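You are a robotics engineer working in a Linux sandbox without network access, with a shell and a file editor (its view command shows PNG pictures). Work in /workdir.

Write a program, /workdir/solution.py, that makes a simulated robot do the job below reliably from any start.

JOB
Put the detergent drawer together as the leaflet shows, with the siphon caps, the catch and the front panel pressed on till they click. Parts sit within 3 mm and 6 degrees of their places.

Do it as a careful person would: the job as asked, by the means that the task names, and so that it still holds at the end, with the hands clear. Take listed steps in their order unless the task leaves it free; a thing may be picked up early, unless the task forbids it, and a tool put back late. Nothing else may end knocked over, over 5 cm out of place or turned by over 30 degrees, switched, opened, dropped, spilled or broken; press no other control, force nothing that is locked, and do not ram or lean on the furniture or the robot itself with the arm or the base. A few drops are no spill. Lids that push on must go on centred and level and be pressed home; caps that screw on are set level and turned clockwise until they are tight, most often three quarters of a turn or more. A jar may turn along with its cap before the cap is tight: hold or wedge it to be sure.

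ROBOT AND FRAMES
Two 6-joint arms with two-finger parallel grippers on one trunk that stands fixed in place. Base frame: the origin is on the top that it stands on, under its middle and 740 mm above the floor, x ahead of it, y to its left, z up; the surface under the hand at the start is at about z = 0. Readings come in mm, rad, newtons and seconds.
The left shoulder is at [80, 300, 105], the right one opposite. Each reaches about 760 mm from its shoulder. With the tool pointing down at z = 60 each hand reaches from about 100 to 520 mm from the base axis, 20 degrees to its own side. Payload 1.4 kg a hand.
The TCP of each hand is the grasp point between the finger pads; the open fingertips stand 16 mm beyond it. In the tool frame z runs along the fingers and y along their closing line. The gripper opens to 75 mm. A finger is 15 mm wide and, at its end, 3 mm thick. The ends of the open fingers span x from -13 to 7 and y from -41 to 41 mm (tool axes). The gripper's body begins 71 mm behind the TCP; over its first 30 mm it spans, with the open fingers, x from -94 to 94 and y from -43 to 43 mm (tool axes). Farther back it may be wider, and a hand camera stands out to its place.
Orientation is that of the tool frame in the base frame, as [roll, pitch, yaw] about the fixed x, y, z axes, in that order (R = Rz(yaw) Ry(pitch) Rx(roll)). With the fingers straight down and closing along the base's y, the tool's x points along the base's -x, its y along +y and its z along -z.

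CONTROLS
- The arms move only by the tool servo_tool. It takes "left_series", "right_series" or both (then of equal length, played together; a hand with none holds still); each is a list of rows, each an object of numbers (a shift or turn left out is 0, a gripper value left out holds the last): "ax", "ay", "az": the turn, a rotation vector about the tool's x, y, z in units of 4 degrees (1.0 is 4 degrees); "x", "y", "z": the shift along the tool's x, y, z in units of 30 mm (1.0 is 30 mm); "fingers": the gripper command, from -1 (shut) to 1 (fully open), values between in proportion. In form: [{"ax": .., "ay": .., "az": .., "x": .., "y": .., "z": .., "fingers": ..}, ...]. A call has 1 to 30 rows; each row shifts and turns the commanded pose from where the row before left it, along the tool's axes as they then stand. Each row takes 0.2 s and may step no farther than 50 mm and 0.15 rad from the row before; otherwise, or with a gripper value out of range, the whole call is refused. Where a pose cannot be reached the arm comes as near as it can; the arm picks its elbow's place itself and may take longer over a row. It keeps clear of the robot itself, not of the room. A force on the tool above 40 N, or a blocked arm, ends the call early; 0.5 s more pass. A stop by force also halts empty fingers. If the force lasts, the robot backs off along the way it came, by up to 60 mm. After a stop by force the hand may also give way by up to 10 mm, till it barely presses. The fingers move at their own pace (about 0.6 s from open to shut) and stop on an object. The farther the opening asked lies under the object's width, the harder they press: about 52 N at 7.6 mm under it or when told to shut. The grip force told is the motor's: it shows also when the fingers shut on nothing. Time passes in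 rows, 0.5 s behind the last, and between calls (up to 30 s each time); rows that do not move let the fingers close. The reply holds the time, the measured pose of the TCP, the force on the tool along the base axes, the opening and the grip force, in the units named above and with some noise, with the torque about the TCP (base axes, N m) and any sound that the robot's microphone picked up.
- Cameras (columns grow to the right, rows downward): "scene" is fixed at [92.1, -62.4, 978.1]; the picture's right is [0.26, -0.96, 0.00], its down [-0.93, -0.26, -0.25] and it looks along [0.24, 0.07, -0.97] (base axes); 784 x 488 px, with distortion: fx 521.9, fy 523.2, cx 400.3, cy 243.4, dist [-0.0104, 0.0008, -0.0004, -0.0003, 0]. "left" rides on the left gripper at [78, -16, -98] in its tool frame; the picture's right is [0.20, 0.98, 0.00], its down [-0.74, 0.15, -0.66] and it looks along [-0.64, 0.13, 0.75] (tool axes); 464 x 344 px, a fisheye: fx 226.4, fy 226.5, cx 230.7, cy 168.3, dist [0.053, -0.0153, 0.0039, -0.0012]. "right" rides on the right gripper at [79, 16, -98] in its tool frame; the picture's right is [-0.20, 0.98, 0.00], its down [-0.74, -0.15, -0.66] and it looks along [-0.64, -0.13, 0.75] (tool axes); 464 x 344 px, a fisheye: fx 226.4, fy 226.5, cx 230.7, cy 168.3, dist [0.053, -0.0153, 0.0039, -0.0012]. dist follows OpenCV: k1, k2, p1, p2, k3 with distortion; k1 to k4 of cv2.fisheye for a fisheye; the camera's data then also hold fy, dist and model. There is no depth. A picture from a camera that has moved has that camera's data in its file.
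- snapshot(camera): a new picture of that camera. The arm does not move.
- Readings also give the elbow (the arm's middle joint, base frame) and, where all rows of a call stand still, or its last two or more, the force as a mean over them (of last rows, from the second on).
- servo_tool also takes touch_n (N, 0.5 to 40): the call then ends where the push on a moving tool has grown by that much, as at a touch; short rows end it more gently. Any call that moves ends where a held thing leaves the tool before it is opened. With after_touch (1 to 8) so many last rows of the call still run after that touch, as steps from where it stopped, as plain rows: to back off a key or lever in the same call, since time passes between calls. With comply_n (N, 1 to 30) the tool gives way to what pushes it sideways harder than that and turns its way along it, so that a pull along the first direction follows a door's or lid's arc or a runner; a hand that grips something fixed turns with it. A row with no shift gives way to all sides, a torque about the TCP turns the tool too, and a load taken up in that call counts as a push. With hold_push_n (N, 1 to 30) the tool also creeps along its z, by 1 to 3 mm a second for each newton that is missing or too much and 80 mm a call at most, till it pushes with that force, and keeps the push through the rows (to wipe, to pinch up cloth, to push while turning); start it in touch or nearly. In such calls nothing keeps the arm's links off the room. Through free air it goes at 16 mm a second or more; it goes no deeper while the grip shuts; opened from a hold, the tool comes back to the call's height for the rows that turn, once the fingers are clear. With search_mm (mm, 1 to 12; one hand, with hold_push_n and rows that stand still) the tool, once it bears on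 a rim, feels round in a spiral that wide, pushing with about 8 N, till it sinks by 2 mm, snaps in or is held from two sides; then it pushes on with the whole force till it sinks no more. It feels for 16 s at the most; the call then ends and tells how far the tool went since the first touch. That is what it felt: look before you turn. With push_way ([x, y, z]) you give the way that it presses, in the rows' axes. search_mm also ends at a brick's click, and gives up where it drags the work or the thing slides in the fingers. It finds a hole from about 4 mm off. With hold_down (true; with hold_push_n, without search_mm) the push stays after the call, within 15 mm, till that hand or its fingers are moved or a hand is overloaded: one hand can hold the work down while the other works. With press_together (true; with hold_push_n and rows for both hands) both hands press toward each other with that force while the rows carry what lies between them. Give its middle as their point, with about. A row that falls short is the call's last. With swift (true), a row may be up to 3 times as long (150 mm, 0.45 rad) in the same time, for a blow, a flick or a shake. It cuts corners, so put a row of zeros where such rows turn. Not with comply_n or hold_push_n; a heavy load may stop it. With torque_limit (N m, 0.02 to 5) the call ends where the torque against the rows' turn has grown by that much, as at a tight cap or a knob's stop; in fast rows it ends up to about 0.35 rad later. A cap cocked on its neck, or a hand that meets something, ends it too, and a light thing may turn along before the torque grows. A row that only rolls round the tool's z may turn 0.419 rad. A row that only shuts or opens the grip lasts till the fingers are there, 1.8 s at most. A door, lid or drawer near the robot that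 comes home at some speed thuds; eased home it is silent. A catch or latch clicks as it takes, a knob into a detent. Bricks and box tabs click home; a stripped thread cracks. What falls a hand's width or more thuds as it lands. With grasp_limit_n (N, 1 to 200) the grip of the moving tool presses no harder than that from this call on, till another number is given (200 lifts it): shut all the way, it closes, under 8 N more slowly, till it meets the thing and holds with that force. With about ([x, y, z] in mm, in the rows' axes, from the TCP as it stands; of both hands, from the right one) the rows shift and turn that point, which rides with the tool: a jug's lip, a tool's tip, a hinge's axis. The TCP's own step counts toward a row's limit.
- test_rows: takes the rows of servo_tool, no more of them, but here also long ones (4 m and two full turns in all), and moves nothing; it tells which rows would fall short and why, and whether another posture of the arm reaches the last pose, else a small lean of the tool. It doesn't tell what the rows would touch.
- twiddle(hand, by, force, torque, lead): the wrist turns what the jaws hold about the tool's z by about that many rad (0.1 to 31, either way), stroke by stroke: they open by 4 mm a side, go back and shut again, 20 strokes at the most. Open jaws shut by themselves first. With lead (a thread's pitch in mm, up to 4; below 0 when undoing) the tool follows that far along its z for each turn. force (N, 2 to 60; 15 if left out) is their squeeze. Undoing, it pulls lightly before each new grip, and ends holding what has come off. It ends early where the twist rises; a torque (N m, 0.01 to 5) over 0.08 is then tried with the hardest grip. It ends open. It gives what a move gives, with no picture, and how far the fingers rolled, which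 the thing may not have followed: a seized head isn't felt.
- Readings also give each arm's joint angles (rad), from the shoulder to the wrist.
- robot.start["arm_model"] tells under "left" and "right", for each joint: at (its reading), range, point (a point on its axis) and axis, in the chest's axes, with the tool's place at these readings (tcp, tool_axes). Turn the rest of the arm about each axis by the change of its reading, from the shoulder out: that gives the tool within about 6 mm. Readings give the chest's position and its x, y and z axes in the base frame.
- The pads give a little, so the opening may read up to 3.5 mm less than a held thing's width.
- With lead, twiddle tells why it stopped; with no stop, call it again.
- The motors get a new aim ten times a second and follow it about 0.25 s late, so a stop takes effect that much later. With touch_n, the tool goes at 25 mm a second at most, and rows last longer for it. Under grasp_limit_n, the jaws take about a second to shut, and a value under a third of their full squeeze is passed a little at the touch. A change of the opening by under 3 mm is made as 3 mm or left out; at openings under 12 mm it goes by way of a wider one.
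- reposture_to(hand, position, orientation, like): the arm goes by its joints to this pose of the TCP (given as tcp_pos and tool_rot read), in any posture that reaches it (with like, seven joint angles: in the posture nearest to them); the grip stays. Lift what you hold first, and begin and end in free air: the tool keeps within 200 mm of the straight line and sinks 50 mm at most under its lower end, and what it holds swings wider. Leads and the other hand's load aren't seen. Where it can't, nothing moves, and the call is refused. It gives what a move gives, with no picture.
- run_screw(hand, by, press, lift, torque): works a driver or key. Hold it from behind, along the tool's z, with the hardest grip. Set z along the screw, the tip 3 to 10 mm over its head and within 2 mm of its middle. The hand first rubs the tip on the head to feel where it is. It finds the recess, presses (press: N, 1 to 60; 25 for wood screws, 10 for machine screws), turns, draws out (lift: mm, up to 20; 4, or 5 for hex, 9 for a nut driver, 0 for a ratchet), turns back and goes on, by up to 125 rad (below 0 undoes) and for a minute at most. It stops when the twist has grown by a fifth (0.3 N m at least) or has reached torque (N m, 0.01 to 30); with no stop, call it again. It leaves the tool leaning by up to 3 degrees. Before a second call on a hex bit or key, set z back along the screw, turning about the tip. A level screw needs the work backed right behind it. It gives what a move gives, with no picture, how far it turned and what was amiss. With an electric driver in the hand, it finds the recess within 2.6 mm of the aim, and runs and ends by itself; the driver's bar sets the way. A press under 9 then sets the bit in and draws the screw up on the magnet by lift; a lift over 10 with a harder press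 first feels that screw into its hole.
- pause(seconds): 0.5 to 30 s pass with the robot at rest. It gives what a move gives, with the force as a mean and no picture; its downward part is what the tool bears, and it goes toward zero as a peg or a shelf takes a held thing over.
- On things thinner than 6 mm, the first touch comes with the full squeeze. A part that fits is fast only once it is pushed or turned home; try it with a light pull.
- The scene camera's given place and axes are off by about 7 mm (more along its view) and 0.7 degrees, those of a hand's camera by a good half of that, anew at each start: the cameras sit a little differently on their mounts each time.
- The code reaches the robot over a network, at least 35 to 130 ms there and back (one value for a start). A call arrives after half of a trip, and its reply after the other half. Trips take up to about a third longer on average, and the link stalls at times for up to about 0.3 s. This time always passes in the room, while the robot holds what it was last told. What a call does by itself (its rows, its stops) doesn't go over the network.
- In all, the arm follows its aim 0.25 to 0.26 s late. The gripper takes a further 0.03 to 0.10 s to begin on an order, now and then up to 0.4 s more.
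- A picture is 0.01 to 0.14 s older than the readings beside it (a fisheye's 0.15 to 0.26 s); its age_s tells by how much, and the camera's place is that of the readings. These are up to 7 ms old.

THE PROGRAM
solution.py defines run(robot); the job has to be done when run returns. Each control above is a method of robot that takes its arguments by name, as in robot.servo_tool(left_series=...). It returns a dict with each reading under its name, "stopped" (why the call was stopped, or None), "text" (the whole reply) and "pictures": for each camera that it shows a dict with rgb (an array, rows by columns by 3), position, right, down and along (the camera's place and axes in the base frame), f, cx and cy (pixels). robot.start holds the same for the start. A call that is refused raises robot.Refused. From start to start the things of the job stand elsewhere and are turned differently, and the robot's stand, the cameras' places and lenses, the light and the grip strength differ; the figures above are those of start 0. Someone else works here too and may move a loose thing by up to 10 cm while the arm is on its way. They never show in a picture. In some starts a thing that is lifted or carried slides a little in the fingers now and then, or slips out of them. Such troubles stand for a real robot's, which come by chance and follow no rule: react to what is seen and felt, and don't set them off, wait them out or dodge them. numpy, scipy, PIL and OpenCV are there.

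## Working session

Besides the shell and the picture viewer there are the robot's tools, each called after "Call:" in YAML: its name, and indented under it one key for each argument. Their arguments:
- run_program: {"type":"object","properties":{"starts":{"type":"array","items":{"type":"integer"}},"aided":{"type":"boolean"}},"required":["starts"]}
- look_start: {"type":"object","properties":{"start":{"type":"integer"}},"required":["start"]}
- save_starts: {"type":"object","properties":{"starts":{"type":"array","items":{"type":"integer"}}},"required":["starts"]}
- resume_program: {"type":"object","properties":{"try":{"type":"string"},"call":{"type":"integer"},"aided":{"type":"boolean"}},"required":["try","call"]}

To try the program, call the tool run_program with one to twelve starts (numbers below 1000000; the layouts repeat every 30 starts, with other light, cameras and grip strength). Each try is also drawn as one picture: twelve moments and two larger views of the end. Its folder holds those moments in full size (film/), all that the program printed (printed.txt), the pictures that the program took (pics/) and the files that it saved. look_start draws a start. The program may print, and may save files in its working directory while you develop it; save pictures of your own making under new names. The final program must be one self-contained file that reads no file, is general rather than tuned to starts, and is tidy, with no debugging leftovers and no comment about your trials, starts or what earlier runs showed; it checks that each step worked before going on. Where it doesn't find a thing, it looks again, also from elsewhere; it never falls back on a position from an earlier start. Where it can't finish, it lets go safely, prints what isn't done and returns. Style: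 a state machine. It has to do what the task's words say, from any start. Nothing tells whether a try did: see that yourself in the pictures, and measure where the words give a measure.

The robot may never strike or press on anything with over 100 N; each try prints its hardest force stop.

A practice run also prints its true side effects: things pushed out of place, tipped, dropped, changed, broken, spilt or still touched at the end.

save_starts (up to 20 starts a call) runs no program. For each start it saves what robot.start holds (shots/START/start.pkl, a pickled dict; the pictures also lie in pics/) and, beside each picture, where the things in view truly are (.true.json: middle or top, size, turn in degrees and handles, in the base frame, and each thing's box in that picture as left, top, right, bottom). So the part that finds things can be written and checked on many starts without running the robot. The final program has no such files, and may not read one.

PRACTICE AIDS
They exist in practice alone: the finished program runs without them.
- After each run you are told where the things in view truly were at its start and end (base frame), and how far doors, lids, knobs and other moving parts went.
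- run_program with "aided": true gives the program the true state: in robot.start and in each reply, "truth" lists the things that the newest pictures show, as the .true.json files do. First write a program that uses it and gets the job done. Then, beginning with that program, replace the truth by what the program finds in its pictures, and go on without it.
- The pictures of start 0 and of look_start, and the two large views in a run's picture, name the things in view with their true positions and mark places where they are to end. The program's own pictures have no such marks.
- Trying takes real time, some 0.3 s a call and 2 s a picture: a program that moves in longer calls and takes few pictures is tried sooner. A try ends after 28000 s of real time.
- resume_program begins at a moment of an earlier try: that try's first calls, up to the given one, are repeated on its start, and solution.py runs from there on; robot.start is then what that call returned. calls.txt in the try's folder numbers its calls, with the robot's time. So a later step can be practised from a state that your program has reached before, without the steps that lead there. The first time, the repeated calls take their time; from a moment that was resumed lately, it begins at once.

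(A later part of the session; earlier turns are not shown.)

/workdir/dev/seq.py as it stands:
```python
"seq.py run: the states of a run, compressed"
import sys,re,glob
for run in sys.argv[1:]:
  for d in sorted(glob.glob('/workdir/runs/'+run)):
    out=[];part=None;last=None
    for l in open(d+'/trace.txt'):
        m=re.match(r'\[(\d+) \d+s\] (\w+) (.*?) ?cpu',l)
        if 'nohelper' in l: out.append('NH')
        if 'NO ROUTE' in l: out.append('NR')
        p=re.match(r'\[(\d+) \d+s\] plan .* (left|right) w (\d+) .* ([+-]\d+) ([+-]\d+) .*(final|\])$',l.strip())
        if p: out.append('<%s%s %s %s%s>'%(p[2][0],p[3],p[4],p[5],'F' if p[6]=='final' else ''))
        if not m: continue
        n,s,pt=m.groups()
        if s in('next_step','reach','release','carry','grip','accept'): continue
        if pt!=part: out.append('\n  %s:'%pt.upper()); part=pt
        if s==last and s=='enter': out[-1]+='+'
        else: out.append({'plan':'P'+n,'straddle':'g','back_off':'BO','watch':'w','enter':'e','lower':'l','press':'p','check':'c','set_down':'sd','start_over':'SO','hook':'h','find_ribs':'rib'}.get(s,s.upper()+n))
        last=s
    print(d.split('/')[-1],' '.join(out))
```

Call:
run_program:
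  starts: [132,133,134,135,136,137,138,139,140,141,142,143]
  aided: true

```text
start 132: the program ran to its end; ended at 794 s after 464 calls; force stops 0; side effects: none; picture: runs/018_start132/film.png
truly, at the start (base frame, mm): detergent drawer middle [316.0, 167.0, 23.0], turned -88.0 degrees; softener cup middle [228.0, -3.0, 28.0], turned -44.0 degrees; bleach cup middle [503.0, 45.0, 28.0], turned 7.0 degrees; tablet basket middle [452.0, 392.0, 28.0], turned -100.0 degrees; liquid gate middle [398.0, -110.0, 37.0], turned -90.0 degrees; siphon cap middle [350.0, -18.0, 34.0], turned -122.0 degrees; siphon cap middle [422.0, -15.0, 14.0], turned -80.0 degrees; release catch middle [320.0, 51.0, 10.0], turned 165.0 degrees; drawer front panel middle [207.0, 377.0, 15.0], turned -42.0 degrees; detergent drawer leaflet middle [689.0, 178.0, 133.0], turned -86.0 degrees
truly, at the end (base frame, mm): detergent drawer middle [317.0, 170.0, 23.0], turned -88.0 degrees; softener cup middle [256.0, 132.0, 32.0], turned -88.0 degrees; bleach cup middle [345.0, 135.0, 32.0], turned -88.0 degrees; tablet basket middle [239.0, 197.0, 32.0], turned 92.0 degrees; liquid gate middle [381.0, 201.0, 35.0], turned -89.0 degrees; siphon cap middle [345.0, 135.0, 43.0], turned 30.0 degrees; siphon cap middle [256.0, 132.0, 43.0], turned -100.0 degrees; release catch middle [410.0, 137.0, 48.0], turned -88.0 degrees; drawer front panel middle [191.0, 167.0, 36.0], turned -88.0 degrees
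[418 722s] inspect second cap cpu 69
[461 784s] finish second cap cpu 75
[463 794s] plans/taps panel:3/1 catch:3/0 gate:1/1 basket:1/0 bleach:1/1 softener:1/0 first:1/0 second:5/0

start 133: the program ran to its end; ended at 733 s after 430 calls; force stops 0; side effects: none; picture: runs/018_start133/film.png
truly, at the start (base frame, mm): detergent drawer middle [375.0, -26.0, 23.0], turned 83.0 degrees; softener cup middle [566.0, -292.0, 28.0], turned -127.0 degrees; bleach cup middle [384.0, 314.0, 28.0], turned -145.0 degrees; tablet basket middle [104.0, 98.0, 28.0], turned 94.0 degrees; liquid gate middle [398.0, -310.0, 37.0], turned -90.0 degrees; siphon cap middle [172.0, -248.0, 14.0], turned -101.0 degrees; siphon cap middle [489.0, -183.0, 34.0], turned -125.0 degrees; release catch middle [411.0, -154.0, 10.0], turned 55.0 degrees; drawer front panel middle [304.0, 112.0, 15.0], turned -5.0 degrees; detergent drawer leaflet middle [670.0, 112.0, 133.0], turned -86.0 degrees
truly, at the end (base frame, mm): detergent drawer middle [369.0, -22.0, 23.0], turned 84.0 degrees; softener cup middle [434.0, 8.0, 32.0], turned -96.0 degrees; bleach cup middle [345.0, 17.0, 32.0], turned -96.0 degrees; tablet basket middle [442.0, -59.0, 32.0], turned -96.0 degrees; liquid gate middle [301.0, -44.0, 35.0], turned 84.0 degrees; siphon cap middle [434.0, 8.0, 43.0], turned 33.0 degrees; siphon cap middle [345.0, 17.0, 43.0], turned 48.0 degrees; release catch middle [281.0, 24.0, 48.0], turned -96.0 degrees; drawer front panel middle [493.0, -35.0, 36.0], turned 84.0 degrees
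[214 382s]   NO ROUTE right
halted: right arm: stopped in row 7 (right hand): the held thing left the tool; the commanded pose is now the measured one
[292 503s] recover softener cup cpu 51
[292 503s] lose softener cup cpu 51
[293 505s] search softener cup cpu 51
[427 721s] finish second cap cpu 70
[429 733s] plans/taps panel:3/1 catch:2/0 gate:1/0 basket:2/0 bleach:1/0 softener:2/0 first:1/0 second:2/0

start 134: the program ran to its end; ended at 715 s after 413 calls; force stops 0; side effects: none; picture: runs/018_start134/film.png
truly, at the start (base frame, mm): detergent drawer middle [392.0, 6.0, 23.0], turned -79.0 degrees; softener cup middle [172.0, -202.0, 28.0], turned 9.0 degrees; bleach cup middle [559.0, 273.0, 28.0], turned 63.0 degrees; tablet basket middle [381.0, 256.0, 28.0], turned -45.0 degrees; liquid gate middle [398.0, -310.0, 37.0], turned -90.0 degrees; siphon cap middle [271.0, -220.0, 34.0], turned -105.0 degrees; siphon cap middle [523.0, -171.0, 14.0], turned 3.0 degrees; release catch middle [369.0, -124.0, 10.0], turned -30.0 degrees; drawer front panel middle [196.0, 237.0, 36.0], turned -99.0 degrees; detergent drawer leaflet middle [690.0, 3.0, 133.0], turned -89.0 degrees
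truly, at the end (base frame, mm): detergent drawer middle [396.0, 11.0, 23.0], turned -79.0 degrees; softener cup middle [342.0, -35.0, 32.0], turned -79.0 degrees; bleach cup middle [429.0, -20.0, 32.0], turned 101.0 degrees; tablet basket middle [315.0, 27.0, 32.0], turned -79.0 degrees; liquid gate middle [454.0, 53.0, 35.0], turned -80.0 degrees; siphon cap middle [429.0, -20.0, 43.0], turned -64.0 degrees; siphon cap middle [342.0, -35.0, 43.0], turned -62.0 degrees; release catch middle [494.0, -10.0, 52.0], turned -79.0 degrees; drawer front panel middle [272.0, -12.0, 36.0], turned -79.0 degrees
[53 115s]   NO ROUTE right
[152 278s] checked catch taps 0 [0.   0.   2.82 0.   0.   0.  ] sd [1.5  1.5  4.32 2.   2.   2.  ]  lose
[152 278s] lose catch cpu 42
[153 280s] search catch cpu 42
[166 312s] inspect catch cpu 50
[168 316s] inspect catch cpu 52
[170 319s] inspect catch cpu 53
[173 328s] inspect catch cpu 54
[175 331s] inspect catch cpu 55
[177 334s] inspect catch cpu 57
[179 338s] inspect catch cpu 58
[181 341s] inspect catch cpu 59
[183 344s] inspect catch cpu 60
[185 349s] inspect catch cpu 62
[187 353s] inspect catch cpu 63
[189 357s] give_up catch cpu 64
[410 703s] finish second cap cpu 93
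not done: catch
[412 715s] plans/taps panel:1/1 gate:1/0 basket:1/0 bleach:1/0 softener:1/0 first:1/0 second:2/0

start 135: the program ran to its end; ended at 716 s after 417 calls; force stops 0; side effects: none; picture: runs/018_start135/film.png
truly, at the start (base frame, mm): detergent drawer middle [315.0, 155.0, 23.0], turned -97.0 degrees; softener cup middle [496.0, -23.0, 28.0], turned -2.0 degrees; bleach cup middle [497.0, 451.0, 28.0], turned -88.0 degrees; tablet basket middle [355.0, 288.0, 28.0], turned -93.0 degrees; liquid gate middle [398.0, -160.0, 37.0], turned -90.0 degrees; siphon cap middle [341.0, -147.0, 34.0], turned -86.0 degrees; siphon cap middle [416.0, -34.0, 14.0], turned 149.0 degrees; release catch middle [487.0, 168.0, 10.0], turned 64.0 degrees; drawer front panel middle [315.0, 368.0, 15.0], turned 170.0 degrees; detergent drawer leaflet middle [677.0, 172.0, 133.0], turned -97.0 degrees
truly, at the end (base frame, mm): detergent drawer middle [322.0, 151.0, 23.0], turned -96.0 degrees; softener cup middle [256.0, 123.0, 32.0], turned -96.0 degrees; bleach cup middle [344.0, 113.0, 32.0], turned 84.0 degrees; tablet basket middle [249.0, 189.0, 32.0], turned -97.0 degrees; liquid gate middle [390.0, 174.0, 35.0], turned -97.0 degrees; siphon cap middle [256.0, 123.0, 43.0], turned 73.0 degrees; siphon cap middle [344.0, 113.0, 43.0], turned 157.0 degrees; release catch middle [409.0, 105.0, 48.0], turned -96.0 degrees; drawer front panel middle [197.0, 166.0, 36.0], turned -97.0 degrees
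[413 702s] finish second cap cpu 68
[416 716s] plans/taps panel:2/1 catch:3/0 gate:1/0 basket:1/0 bleach:1/0 softener:1/0 first:2/0 second:1/0

start 136: the program ran to its end; ended at 1093 s after 636 calls; force stops 0; side effects: none; picture: runs/018_start136/film.png
truly, at the start (base frame, mm): detergent drawer middle [360.0, 192.0, 23.0], turned -94.0 degrees; softener cup middle [504.0, -45.0, 28.0], turned 70.0 degrees; bleach cup middle [399.0, 514.0, 28.0], turned -162.0 degrees; tablet basket middle [418.0, 390.0, 28.0], turned -91.0 degrees; liquid gate middle [348.0, -110.0, 37.0], turned -90.0 degrees; siphon cap middle [286.0, -73.0, 14.0], turned -39.0 degrees; siphon cap middle [477.0, 24.0, 34.0], turned -102.0 degrees; release catch middle [408.0, -6.0, 10.0], turned 112.0 degrees; drawer front panel middle [238.0, 435.0, 15.0], turned 74.0 degrees; detergent drawer leaflet middle [621.0, 253.0, 133.0], turned -90.0 degrees
truly, at the end (base frame, mm): detergent drawer middle [367.0, 192.0, 23.0], turned -94.0 degrees; softener cup middle [302.0, 160.0, 32.0], turned 86.0 degrees; bleach cup middle [391.0, 153.0, 32.0], turned 86.0 degrees; tablet basket middle [293.0, 226.0, 32.0], turned 86.0 degrees; liquid gate middle [433.0, 216.0, 35.0], turned -94.0 degrees; siphon cap middle [302.0, 160.0, 43.0], turned 55.0 degrees; siphon cap middle [391.0, 153.0, 43.0], turned -95.0 degrees; release catch middle [456.0, 148.0, 48.0], turned -94.0 degrees; drawer front panel middle [242.0, 201.0, 36.0], turned -94.0 degrees
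[221 397s] put_away panel cpu 31
halted: right arm: it fell short
[570 977s] recover second cap cpu 96
[571 978s] inspect second cap cpu 96
[633 1083s] finish second cap cpu 107
[635 1093s] plans/taps panel:5/1 catch:3/0 gate:1/0 basket:1/0 bleach:1/1 softener:1/0 first:1/1 second:3/0

start 137: the program ran to its end; ended at 618 s after 358 calls; force stops 0; side effects: none; picture: runs/018_start137/film.png
truly, at the start (base frame, mm): detergent drawer middle [227.0, 69.0, 23.0], turned -115.0 degrees; softener cup middle [217.0, -124.0, 28.0], turned 18.0 degrees; bleach cup middle [453.0, 237.0, 28.0], turned -106.0 degrees; tablet basket middle [358.0, 301.0, 28.0], turned -81.0 degrees; liquid gate middle [298.0, -260.0, 37.0], turned -90.0 degrees; siphon cap middle [109.0, -98.0, 14.0], turned 104.0 degrees; siphon cap middle [333.0, -146.0, 34.0], turned -79.0 degrees; release catch middle [284.0, -102.0, 14.0], turned -94.0 degrees; drawer front panel middle [222.0, 325.0, 36.0], turned -98.0 degrees; detergent drawer leaflet middle [534.0, -86.0, 133.0], turned -96.0 degrees
truly, at the end (base frame, mm): detergent drawer middle [237.0, 61.0, 23.0], turned -113.0 degrees; softener cup middle [166.0, 52.0, 32.0], turned 67.0 degrees; bleach cup middle [247.0, 17.0, 32.0], turned 67.0 degrees; tablet basket middle [179.0, 118.0, 32.0], turned -114.0 degrees; liquid gate middle [309.0, 63.0, 35.0], turned -113.0 degrees; siphon cap middle [166.0, 52.0, 43.0], turned -171.0 degrees; siphon cap middle [247.0, 17.0, 43.0], turned -41.0 degrees; release catch middle [308.0, -8.0, 48.0], turned 67.0 degrees; drawer front panel middle [122.0, 110.0, 36.0], turned -113.0 degrees
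[355 608s] finish second cap cpu 67
[357 618s] plans/taps panel:1/3 catch:1/0 gate:1/0 basket:1/0 bleach:1/0 softener:1/0 first:1/0 second:2/0

start 138: the program ran to its end; ended at 680 s after 386 calls; force stops 0; side effects: none; picture: runs/018_start138/film.png
truly, at the start (base frame, mm): detergent drawer middle [357.0, -29.0, 23.0], turned 85.0 degrees; softener cup middle [259.0, -187.0, 28.0], turned 93.0 degrees; bleach cup middle [397.0, 202.0, 28.0], turned -66.0 degrees; tablet basket middle [428.0, 321.0, 28.0], turned 84.0 degrees; liquid gate middle [398.0, -310.0, 37.0], turned -90.0 degrees; siphon cap middle [203.0, -297.0, 34.0], turned -90.0 degrees; siphon cap middle [339.0, -173.0, 34.0], turned -107.0 degrees; release catch middle [414.0, -139.0, 14.0], turned -103.0 degrees; drawer front panel middle [200.0, 181.0, 15.0], turned 110.0 degrees; detergent drawer leaflet middle [714.0, 128.0, 133.0], turned -90.0 degrees
truly, at the end (base frame, mm): detergent drawer middle [351.0, -25.0, 23.0], turned 86.0 degrees; softener cup middle [415.0, 7.0, 32.0], turned 86.0 degrees; bleach cup middle [327.0, 14.0, 32.0], turned -94.0 degrees; tablet basket middle [425.0, -60.0, 32.0], turned 86.0 degrees; liquid gate middle [284.0, -49.0, 35.0], turned 86.0 degrees; siphon cap middle [415.0, 7.0, 43.0], turned 157.0 degrees; siphon cap middle [327.0, 14.0, 43.0], turned -51.0 degrees; release catch middle [262.0, 18.0, 48.0], turned -94.0 degrees; drawer front panel middle [476.0, -34.0, 36.0], turned 85.0 degrees
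[368 642s] push second cap cpu 66
[384 673s] finish second cap cpu 67
[385 680s] plans/taps panel:3/1 catch:1/0 gate:1/0 basket:1/0 bleach:1/0 softener:1/0 first:1/0 second:1/0

start 139: the program ran to its end; ended at 559 s after 336 calls; force stops 0; side effects: none; picture: runs/018_start139/film.png
truly, at the start (base frame, mm): detergent drawer middle [361.0, 28.0, 23.0], turned -101.0 degrees; softener cup middle [221.0, -270.0, 28.0], turned -147.0 degrees; bleach cup middle [524.0, 202.0, 28.0], turned -137.0 degrees; tablet basket middle [372.0, 207.0, 28.0], turned -60.0 degrees; liquid gate middle [398.0, -310.0, 37.0], turned -90.0 degrees; siphon cap middle [162.0, -173.0, 34.0], turned -97.0 degrees; siphon cap middle [463.0, -230.0, 14.0], turned 94.0 degrees; release catch middle [333.0, -152.0, 14.0], turned -123.0 degrees; drawer front panel middle [219.0, 224.0, 36.0], turned -77.0 degrees; detergent drawer leaflet middle [702.0, 2.0, 133.0], turned -91.0 degrees
truly, at the end (base frame, mm): detergent drawer middle [369.0, 30.0, 23.0], turned -101.0 degrees; softener cup middle [301.0, 6.0, 32.0], turned 79.0 degrees; bleach cup middle [388.0, -10.0, 32.0], turned -101.0 degrees; tablet basket middle [300.0, 74.0, 32.0], turned -101.0 degrees; liquid gate middle [438.0, 47.0, 35.0], turned 79.0 degrees; siphon cap middle [301.0, 6.0, 43.0], turned 74.0 degrees; siphon cap middle [388.0, -10.0, 43.0], turned -66.0 degrees; release catch middle [452.0, -23.0, 48.0], turned -100.0 degrees; drawer front panel middle [246.0, 54.0, 36.0], turned -101.0 degrees
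[98 164s] push catch cpu 18
[333 546s] finish second cap cpu 47
[335 559s] plans/taps panel:1/1 catch:1/0 gate:1/0 basket:2/0 bleach:1/0 softener:1/1 first:2/0 second:1/0

start 140: the program ran to its end; ended at 631 s after 381 calls; force stops 0; side effects: none; picture: runs/018_start140/film.png
truly, at the start (base frame, mm): detergent drawer middle [328.0, 93.0, 23.0], turned -66.0 degrees; softener cup middle [579.0, -204.0, 28.0], turned 14.0 degrees; bleach cup middle [523.0, 253.0, 28.0], turned 37.0 degrees; tablet basket middle [411.0, 438.0, 28.0], turned 103.0 degrees; liquid gate middle [398.0, -210.0, 37.0], turned -90.0 degrees; siphon cap middle [295.0, -172.0, 34.0], turned -119.0 degrees; siphon cap middle [343.0, -74.0, 34.0], turned -85.0 degrees; release catch middle [508.0, -14.0, 10.0], turned -152.0 degrees; drawer front panel middle [346.0, 279.0, 15.0], turned 3.0 degrees; detergent drawer leaflet middle [695.0, 182.0, 133.0], turned -96.0 degrees
truly, at the end (base frame, mm): detergent drawer middle [334.0, 95.0, 23.0], turned -66.0 degrees; softener cup middle [293.0, 37.0, 32.0], turned 114.0 degrees; bleach cup middle [372.0, 72.0, 32.0], turned -66.0 degrees; tablet basket middle [252.0, 91.0, 32.0], turned 113.0 degrees; liquid gate middle [381.0, 149.0, 35.0], turned -66.0 degrees; siphon cap middle [293.0, 37.0, 43.0], turned -93.0 degrees; siphon cap middle [372.0, 72.0, 43.0], turned -56.0 degrees; release catch middle [433.0, 99.0, 48.0], turned 114.0 degrees; drawer front panel middle [219.0, 44.0, 36.0], turned -66.0 degrees
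[377 618s] finish second cap cpu 50
[380 631s] plans/taps panel:3/1 catch:3/0 gate:1/0 basket:1/0 bleach:1/0 softener:1/0 first:1/0 second:1/0

start 141: the program ran to its end; ended at 675 s after 397 calls; force stops 0; side effects: none; picture: runs/018_start141/film.png
truly, at the start (base frame, mm): detergent drawer middle [326.0, -11.0, 23.0], turned -94.0 degrees; softener cup middle [183.0, -337.0, 28.0], turned 96.0 degrees; bleach cup middle [552.0, -164.0, 28.0], turned -77.0 degrees; tablet basket middle [511.0, 28.0, 28.0], turned -163.0 degrees; liquid gate middle [398.0, -310.0, 37.0], turned -90.0 degrees; siphon cap middle [302.0, -204.0, 14.0], turned 86.0 degrees; siphon cap middle [462.0, -214.0, 34.0], turned -64.0 degrees; release catch middle [355.0, -129.0, 10.0], turned -147.0 degrees; drawer front panel middle [276.0, 206.0, 15.0], turned -90.0 degrees; detergent drawer leaflet middle [710.0, 9.0, 133.0], turned -88.0 degrees
truly, at the end (base frame, mm): detergent drawer middle [329.0, -13.0, 23.0], turned -94.0 degrees; softener cup middle [265.0, -45.0, 32.0], turned -94.0 degrees; bleach cup middle [353.0, -51.0, 32.0], turned -94.0 degrees; tablet basket middle [254.0, 21.0, 32.0], turned -94.0 degrees; liquid gate middle [396.0, 11.0, 35.0], turned 86.0 degrees; siphon cap middle [353.0, -51.0, 43.0], turned 132.0 degrees; siphon cap middle [265.0, -45.0, 43.0], turned 104.0 degrees; release catch middle [418.0, -56.0, 48.0], turned -94.0 degrees; drawer front panel middle [203.0, -5.0, 36.0], turned -94.0 degrees
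[394 665s] finish second cap cpu 59
[396 675s] plans/taps panel:2/1 catch:3/0 gate:1/0 basket:1/0 bleach:1/0 softener:1/1 first:2/0 second:1/0

start 142: the program ran to its end; ended at 851 s after 467 calls; force stops 0; side effects: none; picture: runs/018_start142/film.png
truly, at the start (base frame, mm): detergent drawer middle [298.0, 53.0, 23.0], turned -116.0 degrees; softener cup middle [218.0, -147.0, 28.0], turned -1.0 degrees; bleach cup middle [273.0, 287.0, 28.0], turned -96.0 degrees; tablet basket middle [291.0, 452.0, 28.0], turned -161.0 degrees; liquid gate middle [398.0, -260.0, 37.0], turned -90.0 degrees; siphon cap middle [326.0, -212.0, 14.0], turned -49.0 degrees; siphon cap middle [438.0, -152.0, 34.0], turned -86.0 degrees; release catch middle [303.0, -134.0, 10.0], turned 40.0 degrees; drawer front panel middle [369.0, 271.0, 36.0], turned -107.0 degrees; detergent drawer leaflet middle [605.0, 75.0, 133.0], turned -95.0 degrees
truly, at the end (base frame, mm): detergent drawer middle [304.0, 55.0, 23.0], turned -117.0 degrees; softener cup middle [233.0, 50.0, 32.0], turned 63.0 degrees; bleach cup middle [312.0, 11.0, 32.0], turned 63.0 degrees; tablet basket middle [249.0, 115.0, 32.0], turned -116.0 degrees; liquid gate middle [376.0, 52.0, 35.0], turned -117.0 degrees; siphon cap middle [233.0, 50.0, 43.0], turned -74.0 degrees; siphon cap middle [312.0, 11.0, 43.0], turned -50.0 degrees; release catch middle [370.0, -19.0, 48.0], turned 64.0 degrees; drawer front panel middle [192.0, 111.0, 36.0], turned -117.0 degrees
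halted: left arm: stopped in row 13 (left hand): the held thing left the tool; the commanded pose is now the measured one
[23 63s] recover panel cpu 16
[23 63s] lose panel cpu 16
[24 64s] search panel cpu 16
[464 838s] finish second cap cpu 99
[466 851s] plans/taps panel:4/1 catch:4/0 gate:1/0 basket:1/0 bleach:1/0 softener:2/0 first:1/0 second:2/0

start 143: the program ran to its end; ended at 1128 s after 685 calls; force stops 0; side effects: none; picture: runs/018_start143/film.png
truly, at the start (base frame, mm): detergent drawer middle [347.0, 10.0, 23.0], turned -62.0 degrees; softener cup middle [547.0, -257.0, 28.0], turned 106.0 degrees; bleach cup middle [459.0, 240.0, 28.0], turned -151.0 degrees; tablet basket middle [109.0, 165.0, 28.0], turned 156.0 degrees; liquid gate middle [398.0, -310.0, 37.0], turned -90.0 degrees; siphon cap middle [231.0, -171.0, 14.0], turned 35.0 degrees; siphon cap middle [462.0, -230.0, 34.0], turned -90.0 degrees; release catch middle [470.0, -145.0, 14.0], turned -63.0 degrees; drawer front panel middle [313.0, 256.0, 36.0], turned -85.0 degrees; detergent drawer leaflet middle [633.0, 20.0, 133.0], turned -95.0 degrees
truly, at the end (base frame, mm): detergent drawer middle [395.0, 23.0, 23.0], turned -62.0 degrees; softener cup middle [357.0, -37.0, 32.0], turned -62.0 degrees; bleach cup middle [436.0, 4.0, 32.0], turned -62.0 degrees; tablet basket middle [314.0, 13.0, 32.0], turned 118.0 degrees; liquid gate middle [439.0, 80.0, 35.0], turned -62.0 degrees; siphon cap middle [436.0, 4.0, 43.0], turned -81.0 degrees; siphon cap middle [357.0, -37.0, 43.0], turned -60.0 degrees; release catch middle [493.0, 34.0, 48.0], turned -62.0 degrees; drawer front panel middle [284.0, -36.0, 36.0], turned -62.0 degrees
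halted: left arm: stopped in row 7 (left hand): the held thing left the tool; the commanded pose is now the measured one
[23 60s] recover panel cpu 17
[23 60s] lose panel cpu 17
[24 62s] search panel cpu 17
[194 354s] put_away panel cpu 49
[351 604s] push panel cpu 70
halted: right arm: it fell short
[447 747s] recover basket cpu 80
[448 749s] inspect basket cpu 80
halted: left arm: it fell short
[460 772s] recover basket cpu 81
[461 775s] inspect basket cpu 81
[682 1119s] finish second cap cpu 114
[684 1128s] plans/taps panel:6/6 catch:1/0 gate:1/0 basket:3/0 bleach:1/0 softener:1/0 first:3/0 second:1/0
```

```bash
cd /workdir; ls; wc -l src/*.py; python3 dev/seq.py '018_*'
```

```text
__pycache__
dev
pics
runs
shots
solution.py
src
start0
view
   160 src/a_geom.py
   156 src/b_arm.py
    85 src/c_parts.py
   276 src/d_vision.py
   135 src/e_motion.py
   470 src/f_belief.py
   299 src/g_plan.py
   584 src/h_job.py
  2165 total
018_start132 
  : SURVEY0 SEARCH12 
  PANEL: P12 <l11 +15 +15> g sd P32 <l11 +45 -45> g sd P55 <l20 +0 +0F> g w h l p c 
  CATCH: P93 rib P95 <l30 +0 +0> g sd P118 rib P120 <l30 -45 +45> g sd P142 rib P144 <l30 +15 +15F> g w e l p c 
  GATE: P186 <l12 -30 -30F> g w e+ l c 
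  BASKET: P222 <l46 +15 +15F> g w e l c 
  BLEACH CUP: P254 <l60 -30 -30F> g w e+ l c 
  SOFTENER CUP: P291 <l50 +0 +0F> g w e l c 
  FIRST CAP: P326 <l16 +15 +15F> g w e l p c 
  SECOND CAP: P360 <r18 +19 +19> g sd P381 <l16 -41 +45> g sd P402 <l16 +15 +15F> g BO P415 <l16 +15 +15F> INSPECT418 P420 <l16 +15 +15F> g w e l p c FINISH461
018_start133 
  : SURVEY0 SEARCH12 
  PANEL: P22 <l11 +15 +15> g sd P45 <l11 +45 -45> g sd P70 <r20 -30 -30F> g w h l p c 
  CATCH: P114 rib P118 <r30 -45 +45> g sd P146 rib P148 <r20 +15 +15F> g w e l p c 
  GATE: P181 <r12 +3 +0F> g w e l c 
  BASKET: P213 <r50 -15 -15F> NR P214 <r50 -15 -15F> g w e l c 
  BLEACH CUP: P249 <l50 -15 -15F> g w e l c 
  SOFTENER CUP: P282 <r50 -30 -30F> g RECOVER292 SO LOSE292 SEARCH293 P295 <r3 -15 -15F> g w e l c 
  FIRST CAP: P328 <r16 +15 +15F> g w e l p c 
  SECOND CAP: P363 <l16 -41 +45> g sd P386 <r16 +30 +30F> g w e l p c FINISH427
018_start134 
  : SURVEY0 SEARCH12 
  PANEL: P12 <l20 -15 -15F> g w h l p c 
  CATCH: P53 rib NR P56 <r30 +0 +0> g sd P77 rib P83 <r30 -45 +45> g sd P103 rib P105 <r30 +30 +30F> g w e l p c LOSE152 SEARCH153 P158 rib P166 INSPECT166 P168 INSPECT168 P170 INSPECT170 P173 INSPECT173 P175 INSPECT175 P177 INSPECT177 P179 INSPECT179 P181 INSPECT181 P183 INSPECT183 P185 INSPECT185 P187 INSPECT187 P189 GIVE_UP189 
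  GATE: P189 <r36 -33 -30F> g w e l c 
  BASKET: P220 <l46 -15 -15F> g w e l c 
  BLEACH CUP: P250 <l50 -30 -30F> g w e l c 
  SOFTENER CUP: P282 <r50 -15 -15F> g w e l c 
  FIRST CAP: P313 <r16 +30 +30F> g w e l p c 
  SECOND CAP: P345 <r16 -41 +45> g sd P368 <r16 +15 +15F> g w e l p c FINISH410
018_start135 
  : SURVEY0 SEARCH12 
  PANEL: P12 <l11 +45 -45> g sd P35 <l20 +0 +0F> g w h l p c 
  CATCH: P71 rib P78 <l30 +0 +0> g sd P99 rib P101 <l30 -45 +45> g sd P125 rib P127 <l30 +15 +15F> g w e l p c 
  GATE: P159 <r12 -45 -45F> g w e l c 
  BASKET: P199 <l46 +15 +15F> g w e l c 
  BLEACH CUP: P237 <l60 +15 +15F> g w e l c 
  SOFTENER CUP: P268 <r50 +15 +15F> g w e l c 
  FIRST CAP: P307 <r16 +29 -60> g sd P341 <l16 +15 +15F> g w e l p c 
  SECOND CAP: P376 <r16 +30 +30F> g w e l p c FINISH413
018_start136 
  : SURVEY0 SEARCH12 
  PANEL: P12 <l11 +30 +30> g sd P42 <l11 +45 -45> g sd P68 <l20 +15 +15F> g w h SO w h SO w h SO w h SO w h SO w h SO PUT_AWAY221 sd P234 <l20 +0 +0F> g w h l p c 
  CATCH: P275 rib P277 <r30 +0 +0> g sd P301 rib P303 <l30 -45 +45> g sd P324 rib P326 <l30 +15 +15F> g w e l p c 
  GATE: P366 <l12 -30 -30F> g w e l c 
  BASKET: P403 <l46 +15 +15F> g w e l c 
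  BLEACH CUP: P441 <l50 -15 -15F> g w e+ l c 
  SOFTENER CUP: P483 <l50 -30 -30F> g w e l c 
  FIRST CAP: P528 <l16 +30 +30F> g w e+ l p c 
  SECOND CAP: P569 <l16 -41 +45> RECOVER570 INSPECT571 P574 <l16 -41 +45> g sd P599 <l16 +15 +15F> g w e l p c FINISH633
018_start137 
  : SURVEY0 SEARCH12 
  PANEL: P12 <l20 +0 +0F> g w h SO w h l p c 
  CATCH: P77 rib P79 <r20 +0 +0F> g w e l p c 
  GATE: P112 <r12 -15 -15F> g w e l c 
  BASKET: P142 <l46 +15 +15F> g w e l c 
  BLEACH CUP: P177 <l60 +15 +15F> g w e l c 
  SOFTENER CUP: P212 <r50 +15 +15F> g w e l c 
  FIRST CAP: P248 <r16 +15 +15F> g w e l p c 
  SECOND CAP: P284 <r16 -29 +60> g sd P312 <l16 +15 +15F> g w e l p c FINISH355
018_start138 
  : SURVEY0 SEARCH12 
  PANEL: P20 <l11 +15 +15> g sd P44 <r11 +45 -45> g sd P72 <r20 -30 -30F> g w h l p c 
  CATCH: P116 rib P118 <r30 -15 -15F> g w e l p c 
  GATE: P153 <r12 -3 +0F> g w e l c 
  BASKET: P186 <l50 -30 -30F> g w e l c 
  BLEACH CUP: P218 <l50 -15 -15F> g w e l c 
  SOFTENER CUP: P253 <r50 -30 -30F> g w e l c 
  FIRST CAP: P291 <r16 +15 +15F> g w e l p c 
  SECOND CAP: P326 <r16 +30 +30F> g w e l p c PUSH368 c FINISH384
018_start139 
  : SURVEY0 SEARCH12 
  PANEL: P12 <l20 +0 +0F> g w h l p c 
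  CATCH: P60 rib P62 <r30 -15 -15F> g w e l p c PUSH98 c 
  GATE: P112 <r12 -30 -30F> g w e l c 
  BASKET: P141 <l46 +0 +0F> P144 <l46 +0 +0F> g w e l c 
  BLEACH CUP: P170 <l50 -15 -15F> g w e l c 
  SOFTENER CUP: P200 <r50 +15 +15F> g w e+ l c 
  FIRST CAP: P237 <r16 -41 +45> g sd P259 <l16 +15 +15F> g w e l p c 
  SECOND CAP: P298 <l16 +15 +15F> g w e l p c FINISH333
018_start140 
  : SURVEY0 SEARCH12 
  PANEL: P12 <l11 +15 +15> g sd P32 <l11 +45 -45> g sd P53 <l20 -15 -15F> g w h l p c 
  CATCH: P88 rib P91 <l30 +30 +30> g sd P115 rib P117 <l30 +45 -45> g BO P143 <l30 +30 -60F> g w e l p c 
  GATE: P180 <r12 +30 +30F> g w e l c 
  BASKET: P215 <l46 +0 +0F> g w e l c 
  BLEACH CUP: P242 <l60 -15 -15F> g w e l c 
  SOFTENER CUP: P272 <r3 -30 -30F> g w e l c 
  FIRST CAP: P302 <l16 +30 +30F> g w e l p c 
  SECOND CAP: P343 <r16 +15 +15F> g w e l p c FINISH377
018_start141 
  : SURVEY0 SEARCH12 
  PANEL: P12 <r11 +45 -45> g sd P38 <r20 -15 -15F> g w h l p c 
  CATCH: P78 rib P80 <r30 +0 +0> g sd P101 rib P103 <r30 +45 -45> g BO P126 <r30 +30 -60F> g w e l p c 
  GATE: P165 <r12 -30 -30F> g w e l c 
  BASKET: P201 <l50 -30 -30F> g w e l c 
  BLEACH CUP: P233 <r50 -30 -30F> g w e l c 
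  SOFTENER CUP: P265 <r3 -15 -15F> g w e+ l c 
  FIRST CAP: P298 <r16 -41 +45> g sd P321 <r16 +15 +15F> g w e l p c 
  SECOND CAP: P357 <r16 +15 +15F> g w e l p c FINISH394
018_start142 
  : SURVEY0 SEARCH12 
  PANEL: P12 <l20 +15 +15F> g RECOVER23 SO LOSE23 SEARCH24 P28 <l11 +15 +15> g sd P50 <l11 +45 -45> g sd P76 <l20 +0 +0F> g w h l p c 
  CATCH: P114 rib P116 <r30 +0 +0> g sd P137 rib P141 <r30 +45 -45> g BO P167 <r30 -45 +45> g sd P190 rib P192 <r20 +15 +15F> g w e l p c 
  GATE: P232 <r12 -30 -30F> g w e l c 
  BASKET: P270 <l50 +0 +0F> g w e l c 
  BLEACH CUP: P297 <l60 +15 +15F> g w e l c 
  SOFTENER CUP: P330 <l50 -15 -15F> P333 <l50 -15 -15F> g w e l c 
  FIRST CAP: P365 <r16 +15 +15F> g w e l p c 
  SECOND CAP: P399 <r16 -41 +45> g sd P425 <l16 +15 +15F> g w e l p c FINISH464
018_start143 
  : SURVEY0 SEARCH12 
  PANEL: P12 <l20 -15 -15F> g RECOVER23 SO LOSE23 SEARCH24 P28 <l20 -30 -30F> g BO P37 <l20 -13 -15F> g w h SO w h SO w h SO w h SO w h SO w h SO w h SO PUT_AWAY194 sd P206 <r20 -15 -15F> P209 <r20 -15 -15F> g w h SO w h SO w h SO w h SO w h SO w h l p c PUSH351 c 
  CATCH: P363 rib P365 <r20 -30 -30F> g w e l p c 
  GATE: P402 <r36 -33 -30F> g w e l c 
  BASKET: P440 <r46 +15 +15F> g RECOVER447 INSPECT448 P451 <l50 +15 +15F> g RECOVER460 INSPECT461 P464 <l46 -15 -15F> g w e l c 
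  BLEACH CUP: P494 <l50 +30 +30F> g w e l c 
  SOFTENER CUP: P533 <r3 +15 +15F> g w e l c 
  FIRST CAP: P566 <r18 +4 +4> g sd P587 <r16 -41 +45> g sd P609 <r16 +30 +30F> g w e l p c 
  SECOND CAP: P641 <r16 +15 +15F> g w e l p c FINISH682
```

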